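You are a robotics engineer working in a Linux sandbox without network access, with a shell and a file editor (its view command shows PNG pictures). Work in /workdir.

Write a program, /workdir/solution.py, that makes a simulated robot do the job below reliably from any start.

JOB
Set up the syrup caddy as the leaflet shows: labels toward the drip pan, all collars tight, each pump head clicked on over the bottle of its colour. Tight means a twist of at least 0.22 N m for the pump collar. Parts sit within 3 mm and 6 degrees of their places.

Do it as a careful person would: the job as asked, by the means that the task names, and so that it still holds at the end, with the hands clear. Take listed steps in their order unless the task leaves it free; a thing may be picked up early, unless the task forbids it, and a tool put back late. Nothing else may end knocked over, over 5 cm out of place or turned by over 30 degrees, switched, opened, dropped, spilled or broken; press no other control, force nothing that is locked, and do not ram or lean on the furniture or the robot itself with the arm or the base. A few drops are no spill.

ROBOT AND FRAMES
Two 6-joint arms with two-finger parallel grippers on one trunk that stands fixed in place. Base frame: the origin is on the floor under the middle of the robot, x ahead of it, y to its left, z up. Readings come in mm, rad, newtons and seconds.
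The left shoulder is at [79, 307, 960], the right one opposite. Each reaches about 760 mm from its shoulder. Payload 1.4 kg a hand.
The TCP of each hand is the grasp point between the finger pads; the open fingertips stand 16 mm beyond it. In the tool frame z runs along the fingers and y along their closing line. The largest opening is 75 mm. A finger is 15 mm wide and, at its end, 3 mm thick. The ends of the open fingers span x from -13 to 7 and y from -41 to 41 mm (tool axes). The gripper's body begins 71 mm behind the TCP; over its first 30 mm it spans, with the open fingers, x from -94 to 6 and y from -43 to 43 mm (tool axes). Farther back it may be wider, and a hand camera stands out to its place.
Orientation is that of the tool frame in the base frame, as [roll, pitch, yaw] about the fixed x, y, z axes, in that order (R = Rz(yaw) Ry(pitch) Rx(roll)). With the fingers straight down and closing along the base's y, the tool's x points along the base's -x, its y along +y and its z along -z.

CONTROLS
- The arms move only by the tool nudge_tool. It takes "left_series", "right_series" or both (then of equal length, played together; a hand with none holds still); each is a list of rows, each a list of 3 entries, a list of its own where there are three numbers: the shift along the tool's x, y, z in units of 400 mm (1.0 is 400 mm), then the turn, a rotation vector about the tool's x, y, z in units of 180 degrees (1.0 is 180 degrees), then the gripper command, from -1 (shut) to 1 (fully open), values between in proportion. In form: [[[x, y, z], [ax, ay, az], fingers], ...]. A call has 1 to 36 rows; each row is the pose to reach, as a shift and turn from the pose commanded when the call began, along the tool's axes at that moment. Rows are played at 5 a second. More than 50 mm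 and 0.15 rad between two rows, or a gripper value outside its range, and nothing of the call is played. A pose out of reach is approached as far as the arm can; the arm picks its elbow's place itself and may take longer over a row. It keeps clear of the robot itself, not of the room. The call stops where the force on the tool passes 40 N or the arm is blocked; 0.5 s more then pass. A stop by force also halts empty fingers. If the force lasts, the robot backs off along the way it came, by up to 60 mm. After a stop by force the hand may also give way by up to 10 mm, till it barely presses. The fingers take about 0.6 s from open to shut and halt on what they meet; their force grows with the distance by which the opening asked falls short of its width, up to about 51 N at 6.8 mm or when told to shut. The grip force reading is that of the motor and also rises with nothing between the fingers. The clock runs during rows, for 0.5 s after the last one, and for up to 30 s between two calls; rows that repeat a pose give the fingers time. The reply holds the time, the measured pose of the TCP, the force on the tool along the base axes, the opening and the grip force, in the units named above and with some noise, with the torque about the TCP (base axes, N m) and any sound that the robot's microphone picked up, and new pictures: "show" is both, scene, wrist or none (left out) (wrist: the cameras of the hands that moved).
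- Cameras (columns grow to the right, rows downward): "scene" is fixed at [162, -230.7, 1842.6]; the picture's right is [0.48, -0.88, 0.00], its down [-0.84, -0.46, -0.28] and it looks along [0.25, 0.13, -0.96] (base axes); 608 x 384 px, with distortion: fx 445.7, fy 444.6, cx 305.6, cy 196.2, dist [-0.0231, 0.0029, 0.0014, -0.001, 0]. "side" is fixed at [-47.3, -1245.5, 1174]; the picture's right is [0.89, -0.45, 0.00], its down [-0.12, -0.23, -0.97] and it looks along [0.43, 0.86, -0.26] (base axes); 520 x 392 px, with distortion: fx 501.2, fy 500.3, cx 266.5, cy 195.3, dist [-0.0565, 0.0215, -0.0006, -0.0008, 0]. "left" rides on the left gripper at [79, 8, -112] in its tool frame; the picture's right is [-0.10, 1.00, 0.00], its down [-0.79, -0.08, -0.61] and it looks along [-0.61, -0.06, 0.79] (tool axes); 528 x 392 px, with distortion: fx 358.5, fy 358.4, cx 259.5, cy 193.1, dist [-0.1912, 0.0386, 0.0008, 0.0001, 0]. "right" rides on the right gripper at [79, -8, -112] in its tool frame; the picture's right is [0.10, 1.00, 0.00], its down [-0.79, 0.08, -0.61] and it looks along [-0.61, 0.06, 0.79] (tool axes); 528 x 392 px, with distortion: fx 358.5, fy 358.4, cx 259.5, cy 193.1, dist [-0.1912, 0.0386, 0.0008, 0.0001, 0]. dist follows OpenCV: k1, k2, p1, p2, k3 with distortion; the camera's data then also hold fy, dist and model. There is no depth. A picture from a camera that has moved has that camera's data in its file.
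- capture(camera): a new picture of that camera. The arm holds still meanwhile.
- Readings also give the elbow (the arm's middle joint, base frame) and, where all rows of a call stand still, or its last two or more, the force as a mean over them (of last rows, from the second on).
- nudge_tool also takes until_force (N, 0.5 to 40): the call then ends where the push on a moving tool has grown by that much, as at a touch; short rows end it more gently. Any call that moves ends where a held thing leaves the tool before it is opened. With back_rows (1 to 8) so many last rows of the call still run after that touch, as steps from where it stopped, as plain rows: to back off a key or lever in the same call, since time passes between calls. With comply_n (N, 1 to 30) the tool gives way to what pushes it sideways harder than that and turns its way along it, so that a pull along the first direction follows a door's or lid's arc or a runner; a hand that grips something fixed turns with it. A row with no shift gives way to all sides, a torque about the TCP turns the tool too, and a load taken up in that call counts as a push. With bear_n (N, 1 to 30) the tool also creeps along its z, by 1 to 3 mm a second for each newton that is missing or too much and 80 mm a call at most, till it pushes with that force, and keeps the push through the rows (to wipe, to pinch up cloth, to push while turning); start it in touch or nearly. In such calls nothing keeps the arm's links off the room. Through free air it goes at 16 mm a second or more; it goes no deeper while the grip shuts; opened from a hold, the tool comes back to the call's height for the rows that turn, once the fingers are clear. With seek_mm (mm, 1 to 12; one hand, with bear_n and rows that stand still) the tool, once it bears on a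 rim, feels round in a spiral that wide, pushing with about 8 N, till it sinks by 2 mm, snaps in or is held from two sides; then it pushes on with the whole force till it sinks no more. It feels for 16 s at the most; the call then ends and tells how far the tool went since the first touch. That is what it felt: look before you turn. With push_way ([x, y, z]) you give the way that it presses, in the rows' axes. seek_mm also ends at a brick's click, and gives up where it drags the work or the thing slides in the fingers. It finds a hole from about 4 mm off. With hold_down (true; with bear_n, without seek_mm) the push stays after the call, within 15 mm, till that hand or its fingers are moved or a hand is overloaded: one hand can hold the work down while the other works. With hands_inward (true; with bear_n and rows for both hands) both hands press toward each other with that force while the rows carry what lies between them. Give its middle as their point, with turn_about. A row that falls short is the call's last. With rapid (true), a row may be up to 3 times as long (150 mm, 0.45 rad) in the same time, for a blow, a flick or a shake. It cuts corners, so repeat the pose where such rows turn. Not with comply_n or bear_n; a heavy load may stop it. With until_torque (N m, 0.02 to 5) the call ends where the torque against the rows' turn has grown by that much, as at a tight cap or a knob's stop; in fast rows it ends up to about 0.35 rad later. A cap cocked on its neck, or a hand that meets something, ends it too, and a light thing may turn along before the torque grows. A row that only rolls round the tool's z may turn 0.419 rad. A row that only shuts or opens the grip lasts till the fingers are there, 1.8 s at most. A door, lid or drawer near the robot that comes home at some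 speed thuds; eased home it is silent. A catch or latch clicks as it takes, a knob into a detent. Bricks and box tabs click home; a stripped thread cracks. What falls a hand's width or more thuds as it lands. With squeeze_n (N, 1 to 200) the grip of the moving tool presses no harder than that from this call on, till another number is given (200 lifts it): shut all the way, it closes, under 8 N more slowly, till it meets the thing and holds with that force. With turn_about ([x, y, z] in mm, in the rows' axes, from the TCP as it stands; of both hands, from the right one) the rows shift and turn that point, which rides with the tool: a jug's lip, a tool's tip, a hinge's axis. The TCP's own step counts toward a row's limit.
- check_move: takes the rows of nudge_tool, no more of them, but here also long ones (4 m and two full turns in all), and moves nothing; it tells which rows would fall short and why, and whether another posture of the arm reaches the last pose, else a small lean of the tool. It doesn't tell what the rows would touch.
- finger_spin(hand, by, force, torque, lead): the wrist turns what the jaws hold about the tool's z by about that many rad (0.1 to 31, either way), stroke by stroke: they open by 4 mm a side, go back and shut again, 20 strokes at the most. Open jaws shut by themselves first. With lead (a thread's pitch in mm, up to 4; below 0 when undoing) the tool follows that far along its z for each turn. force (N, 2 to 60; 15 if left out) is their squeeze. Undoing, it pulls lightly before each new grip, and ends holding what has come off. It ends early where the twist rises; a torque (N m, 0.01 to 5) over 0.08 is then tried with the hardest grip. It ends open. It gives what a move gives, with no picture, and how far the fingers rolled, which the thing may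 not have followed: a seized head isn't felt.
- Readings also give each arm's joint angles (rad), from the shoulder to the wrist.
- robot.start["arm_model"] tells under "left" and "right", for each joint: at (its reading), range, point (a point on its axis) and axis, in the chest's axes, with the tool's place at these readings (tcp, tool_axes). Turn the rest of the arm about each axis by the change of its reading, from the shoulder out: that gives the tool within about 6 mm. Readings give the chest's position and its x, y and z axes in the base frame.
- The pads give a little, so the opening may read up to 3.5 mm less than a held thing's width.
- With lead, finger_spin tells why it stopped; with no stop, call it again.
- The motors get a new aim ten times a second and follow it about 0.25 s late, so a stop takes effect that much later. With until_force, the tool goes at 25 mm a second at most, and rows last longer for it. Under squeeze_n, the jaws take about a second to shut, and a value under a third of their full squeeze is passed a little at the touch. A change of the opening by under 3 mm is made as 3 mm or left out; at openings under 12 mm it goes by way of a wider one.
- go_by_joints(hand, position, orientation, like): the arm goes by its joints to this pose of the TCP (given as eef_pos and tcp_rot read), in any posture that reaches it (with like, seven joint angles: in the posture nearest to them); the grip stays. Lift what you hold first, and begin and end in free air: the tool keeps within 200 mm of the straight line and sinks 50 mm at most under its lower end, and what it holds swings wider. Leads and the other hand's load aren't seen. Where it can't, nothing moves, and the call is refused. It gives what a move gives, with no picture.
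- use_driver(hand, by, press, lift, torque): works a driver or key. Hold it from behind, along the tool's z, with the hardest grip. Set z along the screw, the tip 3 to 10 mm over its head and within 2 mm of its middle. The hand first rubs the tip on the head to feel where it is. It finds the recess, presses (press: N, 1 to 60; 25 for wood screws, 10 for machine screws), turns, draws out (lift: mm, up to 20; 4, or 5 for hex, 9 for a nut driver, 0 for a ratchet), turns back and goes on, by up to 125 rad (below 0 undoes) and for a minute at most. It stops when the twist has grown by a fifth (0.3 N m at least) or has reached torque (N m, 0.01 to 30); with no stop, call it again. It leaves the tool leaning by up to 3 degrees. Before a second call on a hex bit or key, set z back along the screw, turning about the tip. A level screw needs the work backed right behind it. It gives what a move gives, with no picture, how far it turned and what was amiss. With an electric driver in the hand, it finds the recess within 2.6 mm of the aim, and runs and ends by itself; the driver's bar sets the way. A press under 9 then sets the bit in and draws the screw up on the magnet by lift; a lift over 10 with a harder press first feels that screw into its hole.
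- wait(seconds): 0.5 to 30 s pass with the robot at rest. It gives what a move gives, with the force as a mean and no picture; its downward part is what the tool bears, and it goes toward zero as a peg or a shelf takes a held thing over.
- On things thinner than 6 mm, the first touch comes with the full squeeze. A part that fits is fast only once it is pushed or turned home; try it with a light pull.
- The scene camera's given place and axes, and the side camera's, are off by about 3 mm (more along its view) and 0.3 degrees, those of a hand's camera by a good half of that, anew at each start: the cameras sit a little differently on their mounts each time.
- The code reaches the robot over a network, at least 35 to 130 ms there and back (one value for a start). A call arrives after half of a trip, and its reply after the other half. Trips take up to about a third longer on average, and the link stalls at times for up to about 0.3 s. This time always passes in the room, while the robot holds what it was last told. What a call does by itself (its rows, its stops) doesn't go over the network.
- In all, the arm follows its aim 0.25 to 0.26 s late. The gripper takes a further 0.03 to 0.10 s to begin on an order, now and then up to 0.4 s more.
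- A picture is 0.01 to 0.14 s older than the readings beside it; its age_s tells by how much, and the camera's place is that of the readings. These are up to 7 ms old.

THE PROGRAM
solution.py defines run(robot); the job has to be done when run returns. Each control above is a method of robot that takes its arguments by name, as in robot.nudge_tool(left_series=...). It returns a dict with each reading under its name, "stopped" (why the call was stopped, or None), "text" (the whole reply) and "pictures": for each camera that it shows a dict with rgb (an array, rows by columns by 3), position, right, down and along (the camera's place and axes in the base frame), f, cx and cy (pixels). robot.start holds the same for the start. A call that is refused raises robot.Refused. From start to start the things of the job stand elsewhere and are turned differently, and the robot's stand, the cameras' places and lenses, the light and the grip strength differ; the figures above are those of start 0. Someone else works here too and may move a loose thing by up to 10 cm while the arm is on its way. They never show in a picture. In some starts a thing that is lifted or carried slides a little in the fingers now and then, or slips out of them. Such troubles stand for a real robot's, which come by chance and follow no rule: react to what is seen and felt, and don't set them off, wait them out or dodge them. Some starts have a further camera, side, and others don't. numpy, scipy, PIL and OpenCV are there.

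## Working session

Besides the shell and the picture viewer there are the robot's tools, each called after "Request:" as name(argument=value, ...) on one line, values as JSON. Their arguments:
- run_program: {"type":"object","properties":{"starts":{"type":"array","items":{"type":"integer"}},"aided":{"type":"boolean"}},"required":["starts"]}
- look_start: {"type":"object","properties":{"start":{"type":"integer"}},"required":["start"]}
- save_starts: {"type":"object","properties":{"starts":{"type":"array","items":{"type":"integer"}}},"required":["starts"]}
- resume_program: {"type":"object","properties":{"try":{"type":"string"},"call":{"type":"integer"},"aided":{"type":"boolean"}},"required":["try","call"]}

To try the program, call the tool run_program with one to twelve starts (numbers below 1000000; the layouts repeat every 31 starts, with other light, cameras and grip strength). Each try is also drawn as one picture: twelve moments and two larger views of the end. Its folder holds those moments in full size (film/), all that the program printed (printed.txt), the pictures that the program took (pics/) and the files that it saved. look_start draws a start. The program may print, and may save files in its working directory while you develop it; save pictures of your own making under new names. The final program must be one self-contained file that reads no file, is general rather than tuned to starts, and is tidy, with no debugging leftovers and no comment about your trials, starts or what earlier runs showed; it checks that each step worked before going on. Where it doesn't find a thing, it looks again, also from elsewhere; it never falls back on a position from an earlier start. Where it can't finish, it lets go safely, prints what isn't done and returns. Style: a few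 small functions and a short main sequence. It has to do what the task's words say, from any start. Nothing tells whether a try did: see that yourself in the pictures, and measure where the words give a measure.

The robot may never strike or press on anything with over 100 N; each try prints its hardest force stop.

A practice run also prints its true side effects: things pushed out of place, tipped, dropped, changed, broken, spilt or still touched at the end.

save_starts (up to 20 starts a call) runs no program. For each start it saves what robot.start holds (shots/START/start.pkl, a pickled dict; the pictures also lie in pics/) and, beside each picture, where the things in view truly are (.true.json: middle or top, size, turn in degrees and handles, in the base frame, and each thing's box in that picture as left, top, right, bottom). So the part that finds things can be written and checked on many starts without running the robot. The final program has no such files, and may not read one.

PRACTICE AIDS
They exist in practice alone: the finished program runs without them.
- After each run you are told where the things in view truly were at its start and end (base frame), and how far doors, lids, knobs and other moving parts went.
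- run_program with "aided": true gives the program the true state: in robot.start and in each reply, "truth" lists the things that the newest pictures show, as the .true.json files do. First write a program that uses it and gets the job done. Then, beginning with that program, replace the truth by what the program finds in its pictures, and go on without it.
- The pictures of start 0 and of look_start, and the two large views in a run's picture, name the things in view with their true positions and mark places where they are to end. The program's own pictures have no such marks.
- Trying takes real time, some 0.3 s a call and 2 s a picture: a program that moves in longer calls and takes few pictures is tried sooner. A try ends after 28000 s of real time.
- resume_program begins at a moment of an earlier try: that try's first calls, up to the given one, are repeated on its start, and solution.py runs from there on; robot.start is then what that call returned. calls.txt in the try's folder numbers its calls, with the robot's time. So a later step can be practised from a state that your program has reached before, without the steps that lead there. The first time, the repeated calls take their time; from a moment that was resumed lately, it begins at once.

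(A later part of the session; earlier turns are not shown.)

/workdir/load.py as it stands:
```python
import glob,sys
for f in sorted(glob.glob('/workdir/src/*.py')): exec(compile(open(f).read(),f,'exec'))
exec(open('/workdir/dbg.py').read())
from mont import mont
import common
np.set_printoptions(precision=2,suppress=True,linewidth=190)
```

Request:
run_program(starts=[248,249,250,251,252,253,254,255,256,257,258,259])

```text
start 248: the program ran to its end; ended at 1207 s after 630 calls; force stops 0; side effects: none; picture: runs/045_start248/film.png
truly, at the start (base frame, mm): syrup caddy middle [529.0, -218.0, 761.0], turned -92.0 degrees; yellow syrup bottle middle [502.0, -42.0, 803.0], turned 173.0 degrees; syrup pump middle [479.0, -461.0, 819.0], turned -79.0 degrees; red syrup bottle middle [548.0, 140.0, 803.0], turned 167.0 degrees; syrup pump middle [538.0, -449.0, 819.0], turned -79.0 degrees; blue syrup bottle middle [589.0, 34.0, 803.0], turned 38.0 degrees; syrup pump middle [597.0, -438.0, 819.0], turned -79.0 degrees; steel drip pan middle [333.0, -394.0, 749.0], turned 99.0 degrees; pump collar middle [404.0, 84.0, 748.0], turned -157.0 degrees; yellow pump head middle [475.0, 151.0, 752.0], turned -18.0 degrees; pump collar middle [370.0, -253.0, 748.0], turned 165.0 degrees; red pump head middle [435.0, -38.0, 752.0], turned -11.0 degrees; pump collar middle [408.0, -181.0, 748.0], turned -61.0 degrees; blue pump head middle [367.0, 3.0, 752.0], turned -20.0 degrees; white welcome box right back ear middle [385.0, 476.0, 741.0], turned to 0.0 degrees (shut 90.0, open 0.0); white welcome box right lid wing middle [394.0, 362.0, 741.0], turned to 0.0 degrees (shut 90.0, open 0.0)
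truly, at the end (base frame, mm): syrup caddy middle [488.0, -247.0, 761.0], turned -89.0 degrees; yellow syrup bottle middle [516.0, -169.0, 815.0], turned -90.0 degrees; syrup pump middle [515.0, -168.0, 845.0], turned -43.0 degrees; red syrup bottle middle [516.0, -247.0, 815.0], turned -90.0 degrees; syrup pump middle [517.0, -247.0, 845.0], turned -56.0 degrees; blue syrup bottle middle [518.0, -325.0, 815.0], turned -89.0 degrees; syrup pump middle [518.0, -325.0, 845.0], turned -55.0 degrees; steel drip pan middle [450.0, -249.0, 761.0], turned -89.0 degrees; pump collar middle [518.0, -325.0, 876.0], turned 143.0 degrees; yellow pump head middle [501.0, -168.0, 912.0], turned -90.0 degrees; pump collar middle [516.0, -169.0, 876.0], turned 91.0 degrees; red pump head middle [502.0, -247.0, 912.0], turned -89.0 degrees; pump collar middle [516.0, -247.0, 876.0], turned -29.0 degrees; blue pump head middle [503.0, -325.0, 912.0], turned -89.0 degrees; white welcome box right back ear middle [385.0, 476.0, 741.0], turned to 0.0 degrees (shut 90.0, open 0.0); white welcome box right side middle [385.0, 592.0, 741.0], turned to 0.0 degrees (shut 90.0, open 0.0)
truly, parts that move: white welcome box right back ear turns from 90 (shut) to 0 (open) degrees: 0 at the start, 0 to 0 on the way, 0 at the end; white welcome box right lid wing turns from 90 (shut) to 0 (open) degrees: 0 at the start, 0 to 0 on the way, 0 at the end; white welcome box right side turns from 90 (shut) to 0 (open) degrees: 0 at the start, 0 to 0 on the way, 0 at the end; white welcome box lid flap turns from 90 (shut) to 0 (open) degrees: 0 at the start, 0 to 0 on the way, 0 at the end; white welcome box lid turns from 90 (shut) to 0 (open) degrees: 0 at the start, 0 to 0 on the way, 0 at the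 end; white welcome box left lid wing turns from 90 (shut) to 0 (open) degrees: 0 at the start, 0 to 0 on the way, 0 at the end
Trouble in the step 'stand the yellow bottle in': stopped in row 4 (right hand): the held thing left the tool; the commanded pose is now the measured one

start 249: the program ran to its end; ended at 1350 s after 714 calls; force stops 0; side effects: none; picture: runs/045_start249/film.png
truly, at the start (base frame, mm): syrup caddy middle [574.0, -161.0, 761.0], turned 103.0 degrees; yellow syrup bottle middle [514.0, 44.0, 803.0], turned 72.0 degrees; syrup pump middle [495.0, -345.0, 819.0], turned -93.0 degrees; red syrup bottle middle [464.0, 253.0, 803.0], turned 87.0 degrees; syrup pump middle [555.0, -348.0, 819.0], turned -93.0 degrees; blue syrup bottle middle [592.0, 85.0, 803.0], turned 35.0 degrees; syrup pump middle [615.0, -351.0, 819.0], turned -93.0 degrees; steel drip pan middle [441.0, -161.0, 749.0], turned -86.0 degrees; pump collar middle [367.0, 228.0, 748.0], turned 95.0 degrees; yellow pump head middle [455.0, 112.0, 752.0], turned 68.0 degrees; pump collar middle [596.0, 240.0, 748.0], turned 157.0 degrees; red pump head middle [385.0, 145.0, 752.0], turned 21.0 degrees; pump collar middle [365.0, -149.0, 748.0], turned -165.0 degrees; blue pump head middle [373.0, 341.0, 752.0], turned -71.0 degrees; white welcome box right lid wing middle [444.0, 462.0, 741.0], turned to 0.0 degrees (shut 90.0, open 0.0); white welcome box right back ear middle [435.0, 576.0, 741.0], turned to 0.0 degrees (shut 90.0, open 0.0)
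truly, at the end (base frame, mm): syrup caddy middle [475.0, -161.0, 761.0], turned 103.0 degrees; yellow syrup bottle middle [467.0, -244.0, 815.0], turned 103.0 degrees; syrup pump middle [467.0, -244.0, 845.0], turned -78.0 degrees; red syrup bottle middle [448.0, -167.0, 815.0], turned 103.0 degrees; syrup pump middle [449.0, -167.0, 845.0], turned -80.0 degrees; blue syrup bottle middle [430.0, -91.0, 815.0], turned 102.0 degrees; syrup pump middle [431.0, -91.0, 845.0], turned -64.0 degrees; steel drip pan middle [512.0, -152.0, 761.0], turned -77.0 degrees; pump collar middle [448.0, -167.0, 876.0], turned 18.0 degrees; yellow pump head middle [481.0, -241.0, 912.0], turned 103.0 degrees; pump collar middle [430.0, -91.0, 876.0], turned 95.0 degrees; red pump head middle [463.0, -164.0, 913.0], turned 105.0 degrees; pump collar middle [467.0, -244.0, 876.0], turned 170.0 degrees; blue pump head middle [445.0, -88.0, 913.0], turned 103.0 degrees; white welcome box right lid wing middle [444.0, 462.0, 741.0], turned to 0.0 degrees (shut 90.0, open 0.0); white welcome box right back ear middle [435.0, 576.0, 741.0], turned to 0.0 degrees (shut 90.0, open 0.0)
truly, parts that move: white welcome box right lid wing turns from 90 (shut) to 0 (open) degrees: 0 at the start, 0 to 0 on the way, 0 at the end; white welcome box right back ear turns from 90 (shut) to 0 (open) degrees: 0 at the start, 0 to 0 on the way, 0 at the end; white welcome box lid flap turns from 90 (shut) to 0 (open) degrees: 0 at the start, 0 to 0 on the way, 0 at the end; white welcome box lid turns from 90 (shut) to 0 (open) degrees: 0 at the start, 0 to 0 on the way, 0 at the end; white welcome box left lid wing turns from 90 (shut) to 0 (open) degrees: 0 at the start, 0 to 0 on the way, 0 at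 the end

start 250: the program ran to its end; ended at 1322 s after 686 calls; force stops 0; side effects: none; picture: runs/045_start250/film.png
truly, at the start (base frame, mm): syrup caddy middle [544.0, -139.0, 761.0], turned -87.0 degrees; yellow syrup bottle middle [586.0, 64.0, 803.0], turned -144.0 degrees; syrup pump middle [409.0, -343.0, 819.0], turned -105.0 degrees; red syrup bottle middle [541.0, 153.0, 803.0], turned -41.0 degrees; syrup pump middle [466.0, -359.0, 819.0], turned -105.0 degrees; blue syrup bottle middle [343.0, 218.0, 803.0], turned 108.0 degrees; syrup pump middle [524.0, -374.0, 819.0], turned -105.0 degrees; steel drip pan middle [375.0, -152.0, 749.0], turned -121.0 degrees; pump collar middle [482.0, 256.0, 748.0], turned 78.0 degrees; yellow pump head middle [522.0, 327.0, 752.0], turned -174.0 degrees; pump collar middle [433.0, 84.0, 748.0], turned 116.0 degrees; red pump head middle [611.0, 240.0, 752.0], turned -156.0 degrees; pump collar middle [427.0, 7.0, 748.0], turned 93.0 degrees; blue pump head middle [435.0, 172.0, 752.0], turned 80.0 degrees; white welcome box right lid wing middle [394.0, 462.0, 741.0], turned to 0.0 degrees (shut 90.0, open 0.0); white welcome box right back ear middle [385.0, 576.0, 741.0], turned to 0.0 degrees (shut 90.0, open 0.0)
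truly, at the end (base frame, mm): syrup caddy middle [417.0, -143.0, 761.0], turned -90.0 degrees; yellow syrup bottle middle [446.0, -66.0, 815.0], turned -91.0 degrees; syrup pump middle [446.0, -65.0, 845.0], turned -68.0 degrees; red syrup bottle middle [446.0, -144.0, 815.0], turned -90.0 degrees; syrup pump middle [446.0, -143.0, 845.0], turned -73.0 degrees; blue syrup bottle middle [446.0, -221.0, 815.0], turned -90.0 degrees; syrup pump middle [446.0, -221.0, 845.0], turned -72.0 degrees; steel drip pan middle [379.0, -144.0, 761.0], turned -90.0 degrees; pump collar middle [446.0, -221.0, 876.0], turned 4.0 degrees; yellow pump head middle [431.0, -65.0, 912.0], turned -90.0 degrees; pump collar middle [446.0, -144.0, 876.0], turned 75.0 degrees; red pump head middle [431.0, -143.0, 912.0], turned -90.0 degrees; pump collar middle [446.0, -66.0, 876.0], turned 56.0 degrees; blue pump head middle [431.0, -221.0, 912.0], turned -90.0 degrees; white welcome box right lid wing middle [394.0, 462.0, 741.0], turned to 0.0 degrees (shut 90.0, open 0.0); white welcome box right back ear middle [385.0, 576.0, 741.0], turned to 0.0 degrees (shut 90.0, open 0.0)
truly, parts that move: white welcome box right lid wing turns from 90 (shut) to 0 (open) degrees: 0 at the start, 0 to 0 on the way, 0 at the end; white welcome box right back ear turns from 90 (shut) to 0 (open) degrees: 0 at the start, 0 to 0 on the way, 0 at the end; white welcome box lid flap turns from 90 (shut) to 0 (open) degrees: 0 at the start, 0 to 0 on the way, 0 at the end; white welcome box lid turns from 90 (shut) to 0 (open) degrees: 0 at the start, 0 to 0 on the way, 0 at the end

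start 251: the program ran to its end; ended at 1218 s after 635 calls; force stops 0; side effects: none; picture: runs/045_start251/film.png
truly, at the start (base frame, mm): syrup caddy middle [531.0, -17.0, 761.0], turned -75.0 degrees; yellow syrup bottle middle [343.0, 162.0, 803.0], turned -67.0 degrees; syrup pump middle [481.0, -229.0, 819.0], turned -90.0 degrees; red syrup bottle middle [523.0, 437.0, 803.0], turned -7.0 degrees; syrup pump middle [541.0, -229.0, 819.0], turned -90.0 degrees; blue syrup bottle middle [549.0, 260.0, 803.0], turned -68.0 degrees; syrup pump middle [601.0, -229.0, 819.0], turned -90.0 degrees; steel drip pan middle [386.0, -141.0, 749.0], turned -90.0 degrees; pump collar middle [351.0, 52.0, 748.0], turned 116.0 degrees; yellow pump head middle [342.0, 468.0, 752.0], turned -91.0 degrees; pump collar middle [547.0, 342.0, 748.0], turned 31.0 degrees; red pump head middle [343.0, 265.0, 752.0], turned -102.0 degrees; pump collar middle [413.0, 220.0, 748.0], turned 165.0 degrees; blue pump head middle [608.0, 442.0, 752.0], turned -26.0 degrees; white welcome box lid flap middle [495.0, 509.0, 741.0], turned to 0.0 degrees (shut 90.0, open 0.0); white welcome box right lid wing middle [395.0, 612.0, 741.0], turned to 0.0 degrees (shut 90.0, open 0.0)
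truly, at the end (base frame, mm): syrup caddy middle [416.0, -47.0, 761.0], turned -72.0 degrees; yellow syrup bottle middle [419.0, 35.0, 815.0], turned -72.0 degrees; syrup pump middle [418.0, 35.0, 845.0], turned -56.0 degrees; red syrup bottle middle [444.0, -39.0, 815.0], turned -72.0 degrees; syrup pump middle [444.0, -38.0, 845.0], turned -73.0 degrees; blue syrup bottle middle [468.0, -111.0, 815.0], turned -72.0 degrees; syrup pump middle [469.0, -111.0, 845.0], turned -72.0 degrees; steel drip pan middle [381.0, -58.0, 761.0], turned -71.0 degrees; pump collar middle [419.0, 35.0, 876.0], turned 178.0 degrees; yellow pump head middle [404.0, 30.0, 913.0], turned -72.0 degrees; pump collar middle [444.0, -39.0, 876.0], turned -26.0 degrees; red pump head middle [430.0, -43.0, 912.0], turned -72.0 degrees; pump collar middle [468.0, -111.0, 876.0], turned 110.0 degrees; blue pump head middle [455.0, -116.0, 912.0], turned -71.0 degrees; white welcome box right lid wing middle [395.0, 612.0, 741.0], turned to 0.0 degrees (shut 90.0, open 0.0); white welcome box lid flap middle [495.0, 509.0, 741.0], turned to 0.0 degrees (shut 90.0, open 0.0)
truly, parts that move: white welcome box lid flap turns from 90 (shut) to 0 (open) degrees: 0 at the start, 0 to 0 on the way, 0 at the end; white welcome box right lid wing turns from 90 (shut) to 0 (open) degrees: 0 at the start, 0 to 0 on the way, 0 at the end; white welcome box lid turns from 90 (shut) to 0 (open) degrees: 0 at the start, 0 to 0 on the way, 0 at the end; white welcome box left lid wing turns from 90 (shut) to 0 (open) degrees: 0 at the start, 0 to 0 on the way, 0 at the end

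start 252: the program ran to its end; ended at 1211 s after 613 calls; force stops 0; side effects: none; picture: runs/045_start252/film.png
truly, at the start (base frame, mm): syrup caddy middle [499.0, -119.0, 761.0], turned -101.0 degrees; yellow syrup bottle middle [409.0, 219.0, 803.0], turned -174.0 degrees; syrup pump middle [363.0, -379.0, 819.0], turned -82.0 degrees; red syrup bottle middle [547.0, 164.0, 803.0], turned -4.0 degrees; syrup pump middle [422.0, -370.0, 819.0], turned -82.0 degrees; blue syrup bottle middle [550.0, 321.0, 803.0], turned 85.0 degrees; syrup pump middle [482.0, -361.0, 819.0], turned -82.0 degrees; steel drip pan middle [316.0, -208.0, 749.0], turned 50.0 degrees; pump collar middle [349.0, 309.0, 748.0], turned -3.0 degrees; yellow pump head middle [304.0, 114.0, 752.0], turned -48.0 degrees; pump collar middle [301.0, 198.0, 748.0], turned 67.0 degrees; red pump head middle [417.0, 60.0, 752.0], turned 5.0 degrees; pump collar middle [341.0, -73.0, 748.0], turned -38.0 degrees; blue pump head middle [437.0, 291.0, 752.0], turned 17.0 degrees; white welcome box right lid wing middle [344.0, 462.0, 741.0], turned to 0.0 degrees (shut 90.0, open 0.0); white welcome box right back ear middle [335.0, 576.0, 741.0], turned to 0.0 degrees (shut 90.0, open 0.0)
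truly, at the end (base frame, mm): syrup caddy middle [417.0, -152.0, 761.0], turned -97.0 degrees; yellow syrup bottle middle [455.0, -77.0, 815.0], turned -97.0 degrees; syrup pump middle [456.0, -77.0, 845.0], turned -42.0 degrees; red syrup bottle middle [445.0, -155.0, 815.0], turned -97.0 degrees; syrup pump middle [446.0, -154.0, 845.0], turned -54.0 degrees; blue syrup bottle middle [435.0, -233.0, 815.0], turned -99.0 degrees; syrup pump middle [436.0, -232.0, 845.0], turned -69.0 degrees; steel drip pan middle [380.0, -148.0, 761.0], turned 83.0 degrees; pump collar middle [455.0, -77.0, 876.0], turned 4.0 degrees; yellow pump head middle [441.0, -75.0, 912.0], turned -97.0 degrees; pump collar middle [435.0, -233.0, 876.0], turned 0.0 degrees; red pump head middle [431.0, -152.0, 912.0], turned -97.0 degrees; pump collar middle [445.0, -155.0, 876.0], turned -70.0 degrees; blue pump head middle [421.0, -230.0, 912.0], turned -98.0 degrees; white welcome box right lid wing middle [344.0, 462.0, 741.0], turned to 0.0 degrees (shut 90.0, open 0.0); white welcome box right back ear middle [335.0, 576.0, 741.0], turned to 0.0 degrees (shut 90.0, open 0.0)
truly, parts that move: white welcome box right lid wing turns from 90 (shut) to 0 (open) degrees: 0 at the start, 0 to 0 on the way, 0 at the end; white welcome box right back ear turns from 90 (shut) to 0 (open) degrees: 0 at the start, 0 to 0 on the way, 0 at the end; white welcome box lid flap turns from 90 (shut) to 0 (open) degrees: 0 at the start, 0 to 0 on the way, 0 at the end; white welcome box lid turns from 90 (shut) to 0 (open) degrees: 0 at the start, 0 to 0 on the way, 0 at the end; white welcome box left lid wing turns from 90 (shut) to 0 (open) degrees: 0 at the start, 0 to 0 on the way, 0 at the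 end
Trouble in the step 'slide the caddy within reach': the collar has moved

start 253: the program ran to its end; ended at 1383 s after 745 calls; force stops 1, the hardest at 40 N; side effects: none; picture: runs/045_start253/film.png
truly, at the start (base frame, mm): syrup caddy middle [556.0, -90.0, 761.0], turned -100.0 degrees; yellow syrup bottle middle [591.0, 161.0, 803.0], turned -81.0 degrees; syrup pump middle [388.0, -291.0, 819.0], turned -100.0 degrees; red syrup bottle middle [590.0, 249.0, 803.0], turned 72.0 degrees; syrup pump middle [447.0, -301.0, 819.0], turned -100.0 degrees; blue syrup bottle middle [488.0, 216.0, 803.0], turned -104.0 degrees; syrup pump middle [506.0, -312.0, 819.0], turned -100.0 degrees; steel drip pan middle [367.0, -2.0, 749.0], turned 67.0 degrees; pump collar middle [484.0, 321.0, 748.0], turned -33.0 degrees; yellow pump head middle [381.0, 330.0, 752.0], turned 4.0 degrees; pump collar middle [391.0, 155.0, 748.0], turned 19.0 degrees; red pump head middle [482.0, 120.0, 752.0], turned 179.0 degrees; pump collar middle [387.0, -150.0, 748.0], turned 161.0 degrees; blue pump head middle [394.0, 246.0, 752.0], turned -69.0 degrees; pump rack middle [447.0, -301.0, 796.0], turned -10.0 degrees; white welcome box right lid wing middle [394.0, 512.0, 741.0], turned to 0.0 degrees (shut 90.0, open 0.0)
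truly, at the end (base frame, mm): syrup caddy middle [411.0, -115.0, 761.0], turned -102.0 degrees; yellow syrup bottle middle [456.0, -43.0, 815.0], turned -102.0 degrees; syrup pump middle [455.0, -43.0, 845.0], turned -71.0 degrees; red syrup bottle middle [439.0, -120.0, 815.0], turned -102.0 degrees; syrup pump middle [439.0, -120.0, 845.0], turned -72.0 degrees; blue syrup bottle middle [423.0, -196.0, 815.0], turned -102.0 degrees; syrup pump middle [423.0, -196.0, 845.0], turned -87.0 degrees; steel drip pan middle [374.0, -108.0, 761.0], turned 78.0 degrees; pump collar middle [439.0, -120.0, 876.0], turned -107.0 degrees; yellow pump head middle [441.0, -40.0, 912.0], turned -102.0 degrees; pump collar middle [423.0, -196.0, 876.0], turned -38.0 degrees; red pump head middle [425.0, -117.0, 912.0], turned -103.0 degrees; pump collar middle [456.0, -43.0, 876.0], turned -177.0 degrees; blue pump head middle [409.0, -193.0, 912.0], turned -102.0 degrees; white welcome box right lid wing middle [394.0, 512.0, 741.0], turned to 0.0 degrees (shut 90.0, open 0.0); white welcome box right back ear middle [385.0, 626.0, 741.0], turned to 0.0 degrees (shut 90.0, open 0.0)
truly, parts that move: white welcome box right lid wing turns from 90 (shut) to 0 (open) degrees: 0 at the start, 0 to 0 on the way, 0 at the end; white welcome box right back ear turns from 90 (shut) to 0 (open) degrees: 0 at the start, 0 to 0 on the way, 0 at the end; white welcome box lid flap turns from 90 (shut) to 0 (open) degrees: 0 at the start, 0 to 0 on the way, 0 at the end; white welcome box left lid wing turns from 90 (shut) to 0 (open) degrees: 0 at the start, 0 to 0 on the way, 0 at the end; white welcome box lid turns from 90 (shut) to 0 (open) degrees: 0 at the start, 0 to 0 on the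 way, 0 at the end
Trouble in the step 'lay the drip pan in': stopped in row 3 (right hand): the force on the tool passed its limit at 40 N (the readings are from after the stop); the commanded pose is now the measured one
Trouble in the step 'stand the yellow bottle in': the yellow bottle does not go all the way down

start 254: the program ran to its end; ended at 1123 s after 578 calls; force stops 0; side effects: none; picture: runs/045_start254/film.png
truly, at the start (base frame, mm): syrup caddy middle [514.0, -160.0, 761.0], turned -90.0 degrees; yellow syrup bottle middle [520.0, 53.0, 803.0], turned -72.0 degrees; syrup pump middle [377.0, -340.0, 819.0], turned -92.0 degrees; red syrup bottle middle [418.0, 216.0, 803.0], turned 56.0 degrees; syrup pump middle [437.0, -342.0, 819.0], turned -92.0 degrees; blue syrup bottle middle [320.0, 139.0, 803.0], turned 87.0 degrees; syrup pump middle [497.0, -345.0, 819.0], turned -92.0 degrees; steel drip pan middle [362.0, -113.0, 749.0], turned 66.0 degrees; pump collar middle [391.0, 293.0, 748.0], turned 0.0 degrees; yellow pump head middle [406.0, 72.0, 752.0], turned 25.0 degrees; pump collar middle [520.0, 179.0, 748.0], turned -177.0 degrees; red pump head middle [298.0, 53.0, 752.0], turned -73.0 degrees; pump collar middle [252.0, -110.0, 748.0], turned 123.0 degrees; blue pump head middle [322.0, 290.0, 752.0], turned 1.0 degrees; white welcome box right lid wing middle [344.0, 462.0, 741.0], turned to 0.0 degrees (shut 90.0, open 0.0); white welcome box right back ear middle [335.0, 576.0, 741.0], turned to 0.0 degrees (shut 90.0, open 0.0)
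truly, at the end (base frame, mm): syrup caddy middle [446.0, -157.0, 761.0], turned -88.0 degrees; yellow syrup bottle middle [472.0, -77.0, 815.0], turned -88.0 degrees; syrup pump middle [472.0, -77.0, 845.0], turned -59.0 degrees; red syrup bottle middle [475.0, -155.0, 815.0], turned -88.0 degrees; syrup pump middle [475.0, -155.0, 845.0], turned -72.0 degrees; blue syrup bottle middle [478.0, -233.0, 815.0], turned -88.0 degrees; syrup pump middle [479.0, -233.0, 845.0], turned -89.0 degrees; steel drip pan middle [408.0, -157.0, 761.0], turned 92.0 degrees; pump collar middle [472.0, -77.0, 876.0], turned -54.0 degrees; yellow pump head middle [457.0, -77.0, 912.0], turned -88.0 degrees; pump collar middle [475.0, -155.0, 876.0], turned 156.0 degrees; red pump head middle [460.0, -155.0, 912.0], turned -88.0 degrees; pump collar middle [478.0, -233.0, 876.0], turned 9.0 degrees; blue pump head middle [464.0, -233.0, 912.0], turned -88.0 degrees; white welcome box right lid wing middle [344.0, 462.0, 741.0], turned to 0.0 degrees (shut 90.0, open 0.0); white welcome box right back ear middle [335.0, 576.0, 741.0], turned to 0.0 degrees (shut 90.0, open 0.0)
truly, parts that move: white welcome box right lid wing turns from 90 (shut) to 0 (open) degrees: 0 at the start, 0 to 0 on the way, 0 at the end; white welcome box right back ear turns from 90 (shut) to 0 (open) degrees: 0 at the start, 0 to 0 on the way, 0 at the end; white welcome box lid flap turns from 90 (shut) to 0 (open) degrees: 0 at the start, 0 to 0 on the way, 0 at the end; white welcome box lid turns from 90 (shut) to 0 (open) degrees: 0 at the start, 0 to 0 on the way, 0 at the end

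start 255: the program ran to its end; ended at 1426 s after 745 calls; force stops 0; side effects: none; picture: runs/045_start255/film.png
truly, at the start (base frame, mm): syrup caddy middle [545.0, -38.0, 761.0], turned -84.0 degrees; yellow syrup bottle middle [594.0, 185.0, 803.0], turned -123.0 degrees; syrup pump middle [421.0, -278.0, 819.0], turned -73.0 degrees; red syrup bottle middle [595.0, 280.0, 803.0], turned -117.0 degrees; syrup pump middle [478.0, -260.0, 819.0], turned -73.0 degrees; blue syrup bottle middle [391.0, 132.0, 803.0], turned 111.0 degrees; syrup pump middle [535.0, -242.0, 819.0], turned -73.0 degrees; steel drip pan middle [318.0, -17.0, 749.0], turned 95.0 degrees; pump collar middle [420.0, -39.0, 748.0], turned 90.0 degrees; yellow pump head middle [347.0, 214.0, 752.0], turned 123.0 degrees; pump collar middle [522.0, 139.0, 748.0], turned -80.0 degrees; red pump head middle [400.0, 339.0, 752.0], turned -146.0 degrees; pump collar middle [426.0, -98.0, 748.0], turned 84.0 degrees; blue pump head middle [426.0, 238.0, 752.0], turned -60.0 degrees; white welcome box right lid wing middle [394.0, 512.0, 741.0], turned to 0.0 degrees (shut 90.0, open 0.0); pump rack middle [478.0, -260.0, 796.0], turned 17.0 degrees
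truly, at the end (base frame, mm): syrup caddy middle [405.0, -45.0, 761.0], turned -88.0 degrees; yellow syrup bottle middle [431.0, 34.0, 815.0], turned -89.0 degrees; syrup pump middle [431.0, 34.0, 845.0], turned -35.0 degrees; red syrup bottle middle [434.0, -45.0, 815.0], turned -88.0 degrees; syrup pump middle [434.0, -45.0, 845.0], turned -47.0 degrees; blue syrup bottle middle [436.0, -122.0, 815.0], turned -88.0 degrees; syrup pump middle [436.0, -122.0, 845.0], turned -45.0 degrees; steel drip pan middle [367.0, -48.0, 761.0], turned 92.0 degrees; pump collar middle [434.0, -45.0, 876.0], turned 79.0 degrees; yellow pump head middle [417.0, 33.0, 912.0], turned -88.0 degrees; pump collar middle [436.0, -122.0, 876.0], turned -141.0 degrees; red pump head middle [419.0, -45.0, 912.0], turned -88.0 degrees; pump collar middle [431.0, 34.0, 876.0], turned 146.0 degrees; blue pump head middle [421.0, -122.0, 912.0], turned -88.0 degrees; white welcome box right lid wing middle [394.0, 512.0, 741.0], turned to 0.0 degrees (shut 90.0, open 0.0); white welcome box right back ear middle [385.0, 626.0, 741.0], turned to 0.0 degrees (shut 90.0, open 0.0)
truly, parts that move: white welcome box right lid wing turns from 90 (shut) to 0 (open) degrees: 0 at the start, 0 to 0 on the way, 0 at the end; white welcome box right back ear turns from 90 (shut) to 0 (open) degrees: 0 at the start, 0 to 0 on the way, 0 at the end; white welcome box lid flap turns from 90 (shut) to 0 (open) degrees: 0 at the start, 0 to 0 on the way, 0 at the end
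Trouble in the step 'stand the blue bottle in': the blue bottle does not go all the way down
Trouble in the step 'click the red head on': stopped in row 14 (left hand): the held thing left the tool; the commanded pose is now the measured one

start 256: the program ran to its end; ended at 1125 s after 551 calls; force stops 0; side effects: none; picture: runs/045_start256/film.png
truly, at the start (base frame, mm): syrup caddy middle [500.0, -273.0, 761.0], turned -94.0 degrees; yellow syrup bottle middle [284.0, 240.0, 803.0], turned -128.0 degrees; syrup pump middle [416.0, -469.0, 819.0], turned -97.0 degrees; red syrup bottle middle [545.0, 75.0, 803.0], turned -45.0 degrees; syrup pump middle [475.0, -477.0, 819.0], turned -97.0 degrees; blue syrup bottle middle [493.0, -43.0, 803.0], turned 160.0 degrees; syrup pump middle [535.0, -484.0, 819.0], turned -97.0 degrees; steel drip pan middle [339.0, -244.0, 749.0], turned 110.0 degrees; pump collar middle [307.0, -86.0, 748.0], turned 135.0 degrees; yellow pump head middle [271.0, -13.0, 752.0], turned -118.0 degrees; pump collar middle [392.0, 30.0, 748.0], turned -178.0 degrees; red pump head middle [418.0, -61.0, 752.0], turned -50.0 degrees; pump collar middle [377.0, 112.0, 748.0], turned 4.0 degrees; blue pump head middle [290.0, 114.0, 752.0], turned -65.0 degrees; white welcome box right lid wing middle [344.0, 362.0, 741.0], turned to 0.0 degrees (shut 90.0, open 0.0); white welcome box right back ear middle [335.0, 476.0, 741.0], turned to 0.0 degrees (shut 90.0, open 0.0)
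truly, at the end (base frame, mm): syrup caddy middle [478.0, -271.0, 761.0], turned -93.0 degrees; yellow syrup bottle middle [509.0, -194.0, 815.0], turned -94.0 degrees; syrup pump middle [509.0, -194.0, 845.0], turned -68.0 degrees; red syrup bottle middle [506.0, -272.0, 815.0], turned -94.0 degrees; syrup pump middle [506.0, -272.0, 845.0], turned -78.0 degrees; blue syrup bottle middle [502.0, -350.0, 815.0], turned -94.0 degrees; syrup pump middle [503.0, -350.0, 845.0], turned -79.0 degrees; steel drip pan middle [440.0, -270.0, 761.0], turned -93.0 degrees; pump collar middle [506.0, -272.0, 876.0], turned 16.0 degrees; yellow pump head middle [494.0, -193.0, 912.0], turned -93.0 degrees; pump collar middle [509.0, -194.0, 876.0], turned 135.0 degrees; red pump head middle [491.0, -271.0, 913.0], turned -92.0 degrees; pump collar middle [502.0, -350.0, 876.0], turned -74.0 degrees; blue pump head middle [488.0, -349.0, 912.0], turned -94.0 degrees; white welcome box right back ear middle [335.0, 476.0, 741.0], turned to 0.0 degrees (shut 90.0, open 0.0); white welcome box right side middle [335.0, 592.0, 741.0], turned to 0.0 degrees (shut 90.0, open 0.0)
truly, parts that move: white welcome box right lid wing turns from 90 (shut) to 0 (open) degrees: 0 at the start, 0 to 0 on the way, 0 at the end; white welcome box right back ear turns from 90 (shut) to 0 (open) degrees: 0 at the start, 0 to 0 on the way, 0 at the end; white welcome box right side turns from 90 (shut) to 0 (open) degrees: 0 at the start, 0 to 0 on the way, 0 at the end; white welcome box lid flap turns from 90 (shut) to 0 (open) degrees: 0 at the start, 0 to 0 on the way, 0 at the end

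start 257: the program ran to its end; ended at 1179 s after 605 calls; force stops 0; side effects: none; picture: runs/045_start257/film.png
truly, at the start (base frame, mm): syrup caddy middle [452.0, -131.0, 761.0], turned -99.0 degrees; yellow syrup bottle middle [552.0, 50.0, 803.0], turned -26.0 degrees; syrup pump middle [383.0, -374.0, 819.0], turned -88.0 degrees; red syrup bottle middle [527.0, 262.0, 803.0], turned -74.0 degrees; syrup pump middle [443.0, -373.0, 819.0], turned -88.0 degrees; blue syrup bottle middle [554.0, 159.0, 803.0], turned -146.0 degrees; syrup pump middle [503.0, -371.0, 819.0], turned -88.0 degrees; steel drip pan middle [313.0, -164.0, 749.0], turned -94.0 degrees; pump collar middle [295.0, 221.0, 748.0], turned 93.0 degrees; yellow pump head middle [411.0, 72.0, 752.0], turned 128.0 degrees; pump collar middle [405.0, 167.0, 748.0], turned -90.0 degrees; red pump head middle [314.0, 86.0, 752.0], turned -76.0 degrees; pump collar middle [457.0, 272.0, 748.0], turned -147.0 degrees; blue pump head middle [368.0, 227.0, 752.0], turned 71.0 degrees; pump rack middle [443.0, -373.0, 796.0], turned 2.0 degrees; white welcome box lid flap middle [445.0, 359.0, 741.0], turned to 0.0 degrees (shut 90.0, open 0.0)
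truly, at the end (base frame, mm): syrup caddy middle [410.0, -145.0, 761.0], turned -96.0 degrees; yellow syrup bottle middle [447.0, -69.0, 815.0], turned -96.0 degrees; syrup pump middle [447.0, -69.0, 845.0], turned -46.0 degrees; red syrup bottle middle [439.0, -147.0, 815.0], turned -96.0 degrees; syrup pump middle [440.0, -147.0, 845.0], turned -53.0 degrees; blue syrup bottle middle [431.0, -224.0, 815.0], turned -96.0 degrees; syrup pump middle [430.0, -224.0, 845.0], turned -70.0 degrees; steel drip pan middle [373.0, -142.0, 761.0], turned -95.0 degrees; pump collar middle [447.0, -69.0, 876.0], turned 45.0 degrees; yellow pump head middle [432.0, -67.0, 912.0], turned -96.0 degrees; pump collar middle [439.0, -147.0, 876.0], turned -139.0 degrees; red pump head middle [425.0, -145.0, 912.0], turned -96.0 degrees; pump collar middle [431.0, -224.0, 876.0], turned 104.0 degrees; blue pump head middle [416.0, -223.0, 913.0], turned -95.0 degrees; white welcome box right lid wing middle [344.0, 462.0, 741.0], turned to 0.0 degrees (shut 90.0, open 0.0); white welcome box right back ear middle [335.0, 576.0, 741.0], turned to 0.0 degrees (shut 90.0, open 0.0)
truly, parts that move: white welcome box lid flap turns from 90 (shut) to 0 (open) degrees: 0 at the start, 0 to 0 on the way, 0 at the end; white welcome box right lid wing turns from 90 (shut) to 0 (open) degrees: 0 at the start, 0 to 0 on the way, 0 at the end; white welcome box right back ear turns from 90 (shut) to 0 (open) degrees: 0 at the start, 0 to 0 on the way, 0 at the end; white welcome box lid turns from 90 (shut) to 0 (open) degrees: 0 at the start, 0 to 0 on the way, 0 at the end; white welcome box left lid wing turns from 90 (shut) to 0 (open) degrees: 0 at the start, 0 to 0 on the way, 0 at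 the end

start 258: the program ran to its end; ended at 1222 s after 604 calls; force stops 0; side effects: none; picture: runs/045_start258/film.png
truly, at the start (base frame, mm): syrup caddy middle [539.0, 25.0, 761.0], turned -95.0 degrees; yellow syrup bottle middle [330.0, 349.0, 803.0], turned 61.0 degrees; syrup pump middle [466.0, -205.0, 819.0], turned -80.0 degrees; red syrup bottle middle [401.0, 195.0, 803.0], turned -132.0 degrees; syrup pump middle [525.0, -195.0, 819.0], turned -80.0 degrees; blue syrup bottle middle [608.0, 469.0, 803.0], turned 180.0 degrees; syrup pump middle [584.0, -184.0, 819.0], turned -80.0 degrees; steel drip pan middle [372.0, -53.0, 749.0], turned -87.0 degrees; pump collar middle [508.0, 362.0, 748.0], turned 64.0 degrees; yellow pump head middle [545.0, 219.0, 752.0], turned 93.0 degrees; pump collar middle [333.0, 276.0, 748.0], turned 40.0 degrees; red pump head middle [328.0, 167.0, 752.0], turned -17.0 degrees; pump collar middle [463.0, 294.0, 748.0], turned 61.0 degrees; blue pump head middle [372.0, 442.0, 752.0], turned -90.0 degrees; white welcome box right lid wing middle [395.0, 612.0, 741.0], turned to 0.0 degrees (shut 90.0, open 0.0); pump rack middle [525.0, -195.0, 796.0], turned 10.0 degrees
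truly, at the end (base frame, mm): syrup caddy middle [397.0, -8.0, 761.0], turned -92.0 degrees; yellow syrup bottle middle [428.0, 69.0, 815.0], turned -92.0 degrees; syrup pump middle [429.0, 69.0, 845.0], turned -50.0 degrees; red syrup bottle middle [426.0, -9.0, 815.0], turned -92.0 degrees; syrup pump middle [426.0, -9.0, 845.0], turned -47.0 degrees; blue syrup bottle middle [423.0, -86.0, 815.0], turned -92.0 degrees; syrup pump middle [424.0, -86.0, 845.0], turned -49.0 degrees; steel drip pan middle [359.0, -8.0, 761.0], turned -92.0 degrees; pump collar middle [423.0, -86.0, 876.0], turned 33.0 degrees; yellow pump head middle [414.0, 69.0, 912.0], turned -92.0 degrees; pump collar middle [426.0, -9.0, 876.0], turned 49.0 degrees; red pump head middle [412.0, -8.0, 912.0], turned -92.0 degrees; pump collar middle [428.0, 69.0, 876.0], turned -2.0 degrees; blue pump head middle [409.0, -85.0, 913.0], turned -93.0 degrees; white welcome box right lid wing middle [395.0, 612.0, 741.0], turned to 0.0 degrees (shut 90.0, open 0.0); white welcome box lid flap middle [495.0, 509.0, 741.0], turned to 0.0 degrees (shut 90.0, open 0.0)
truly, parts that move: white welcome box right lid wing turns from 90 (shut) to 0 (open) degrees: 0 at the start, 0 to 0 on the way, 0 at the end; white welcome box lid flap turns from 90 (shut) to 0 (open) degrees: 0 at the start, 0 to 0 on the way, 0 at the end; white welcome box lid turns from 90 (shut) to 0 (open) degrees: 0 at the start, 0 to 0 on the way, 0 at the end; white welcome box left lid wing turns from 90 (shut) to 0 (open) degrees: 0 at the start, 0 to 0 on the way, 0 at the end

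start 259: the program ran to its end; ended at 1335 s after 700 calls; force stops 0; side effects: none; picture: runs/045_start259/film.png
truly, at the start (base frame, mm): syrup caddy middle [617.0, -65.0, 761.0], turned -89.0 degrees; yellow syrup bottle middle [495.0, 114.0, 803.0], turned 42.0 degrees; syrup pump middle [444.0, -303.0, 819.0], turned -103.0 degrees; red syrup bottle middle [616.0, 280.0, 803.0], turned -97.0 degrees; syrup pump middle [502.0, -316.0, 819.0], turned -103.0 degrees; blue syrup bottle middle [414.0, 346.0, 803.0], turned -14.0 degrees; syrup pump middle [561.0, -329.0, 819.0], turned -103.0 degrees; steel drip pan middle [480.0, -126.0, 749.0], turned 90.0 degrees; pump collar middle [617.0, 355.0, 748.0], turned 178.0 degrees; yellow pump head middle [439.0, 266.0, 752.0], turned -9.0 degrees; pump collar middle [629.0, 201.0, 748.0], turned 10.0 degrees; red pump head middle [415.0, 25.0, 752.0], turned 154.0 degrees; pump collar middle [392.0, 122.0, 748.0], turned 87.0 degrees; blue pump head middle [543.0, 207.0, 752.0], turned -120.0 degrees; white welcome box right lid wing middle [444.0, 512.0, 741.0], turned to 0.0 degrees (shut 90.0, open 0.0); white welcome box right back ear middle [435.0, 626.0, 741.0], turned to 0.0 degrees (shut 90.0, open 0.0)
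truly, at the end (base frame, mm): syrup caddy middle [414.0, -110.0, 761.0], turned -84.0 degrees; yellow syrup bottle middle [435.0, -28.0, 815.0], turned -84.0 degrees; syrup pump middle [435.0, -28.0, 845.0], turned -70.0 degrees; red syrup bottle middle [443.0, -106.0, 815.0], turned -84.0 degrees; syrup pump middle [443.0, -106.0, 845.0], turned -66.0 degrees; blue syrup bottle middle [452.0, -184.0, 815.0], turned -84.0 degrees; syrup pump middle [452.0, -184.0, 845.0], turned -80.0 degrees; steel drip pan middle [377.0, -113.0, 761.0], turned 96.0 degrees; pump collar middle [452.0, -184.0, 876.0], turned 156.0 degrees; yellow pump head middle [421.0, -30.0, 912.0], turned -84.0 degrees; pump collar middle [435.0, -28.0, 876.0], turned -25.0 degrees; red pump head middle [429.0, -107.0, 912.0], turned -84.0 degrees; pump collar middle [443.0, -106.0, 876.0], turned 35.0 degrees; blue pump head middle [437.0, -186.0, 912.0], turned -85.0 degrees; white welcome box right lid wing middle [444.0, 512.0, 741.0], turned to 0.0 degrees (shut 90.0, open 0.0); white welcome box right back ear middle [435.0, 626.0, 741.0], turned to 0.0 degrees (shut 90.0, open 0.0)
truly, parts that move: white welcome box right lid wing turns from 90 (shut) to 0 (open) degrees: 0 at the start, 0 to 0 on the way, 0 at the end; white welcome box right back ear turns from 90 (shut) to 0 (open) degrees: 0 at the start, 0 to 0 on the way, 0 at the end; white welcome box lid flap turns from 90 (shut) to 0 (open) degrees: 0 at the start, 0 to 0 on the way, 0 at the end; white welcome box lid turns from 90 (shut) to 0 (open) degrees: 0 at the start, 0 to 0 on the way, 0 at the end; white welcome box left lid wing turns from 90 (shut) to 0 (open) degrees: 0 at the start, 0 to 0 on the way, 0 at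 the end
```

```bash
cd /workdir && md5sum solution.py old/solution_045.py && cat src/*.py | md5sum; wc -l /tmp/f_out; cut -c1-140 /tmp/f_out | head -70; pgrep -fa fake.py; ls runs/045_start253 runs/045_start253/film
```

```text
2345b77bd3cd524b5074dc60dfcd406e  solution.py
2345b77bd3cd524b5074dc60dfcd406e  old/solution_045.py
2345b77bd3cd524b5074dc60dfcd406e  -
21 /tmp/f_out
31 917s 93p cpu17 pa:r10 DRAG[-45 -40] over5 bo:l40 pu:r40 Tr15/130 Tr15/149 Tr15/149
32 1052s 108p cpu48 pa:r10 DRAG[-105   20] over0 pa:r10 pu:r40
33 992s 101p cpu39 pa:r15 DRAG[-90 -20] over9 DRAG[-30   0] over0
34 947s 92p cpu78 pa:l20 DRAG[-60 -80] over4 Tr20/150 he:l15
35 933s 94p cpu67 pa:r10 DRAG[-60 -40] over6 co:l5 Tr15/150
36 959s 94p cpu60 pa:r20 DRAG[-120    0] over0 he:l15
37 926s 95p cpu40 pa:r10 DRAG[-90   0] over0
38 991s 101p cpu83 pa:r25 co:r5 DRAG[-150    0] over0 he:l15 he:l5
39 851s 83p cpu32 pa:r10 DRAG[-30   0] over0
40 929s 92p cpu38 pa:r10 DRAG[-45   0] over0 Tr15/150
41 955s 96p cpu82 pa:l25 DRAG[-150  -40] over0 Tr15/140 he:l15 he:r25 he:l35(6)
42 966s 100p cpu71 pa:r15 DRAG[-45  20] over0 pa:r20 DRAG[-165   20] over0 Tr15/150 he:l20(7) !Trouble in the step 'click the red head on': 
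43 977s 98p cpu51 pa:r10 DRAG[-120    0] over0
44 969s 98p cpu39 DRAG[-30   0] over0 pa:r20 DRAG[-60   0] over0
45 1073s 110p cpu62 pa:r20 DRAG[-120  -60] over0 bo:l50(6)
46 1055s 112p cpu65 DRAG[-30 -20] over0 pa:r15 DRAG[-120  -20] over0 bo:l50(6)
47 976s 98p cpu38 pa:r10 DRAG[-75   0] over0 pu:r40 Tr15/149
48 928s 92p cpu37 pa:r15 DRAG[-90   0] over0
49 950s 94p cpu51 pa:r20 DRAG[-165    0] over0 Tr15/150
50 937s 92p cpu30 pa:r15 DRAG[-105  -40] over2(6) Tr15/150
51 1056s 108p cpu69 DRAG[-60 -60] over0 pa:r25 DRAG[-150   40] over3 bo:l40 Tr15/130 he:l15 he:l35(6) he:l35(6)
runs/045_start253:
calls.txt
film
film.png
pics
printed.txt
solution.py

runs/045_start253/film:
00_0s.png
01_47s.png
02_83s.png
03_136s.png
04_213s.png
05_335s.png
06_473s.png
07_651s.png
08_805s.png
09_999s.png
10_1174s.png
11_1383s.png
```

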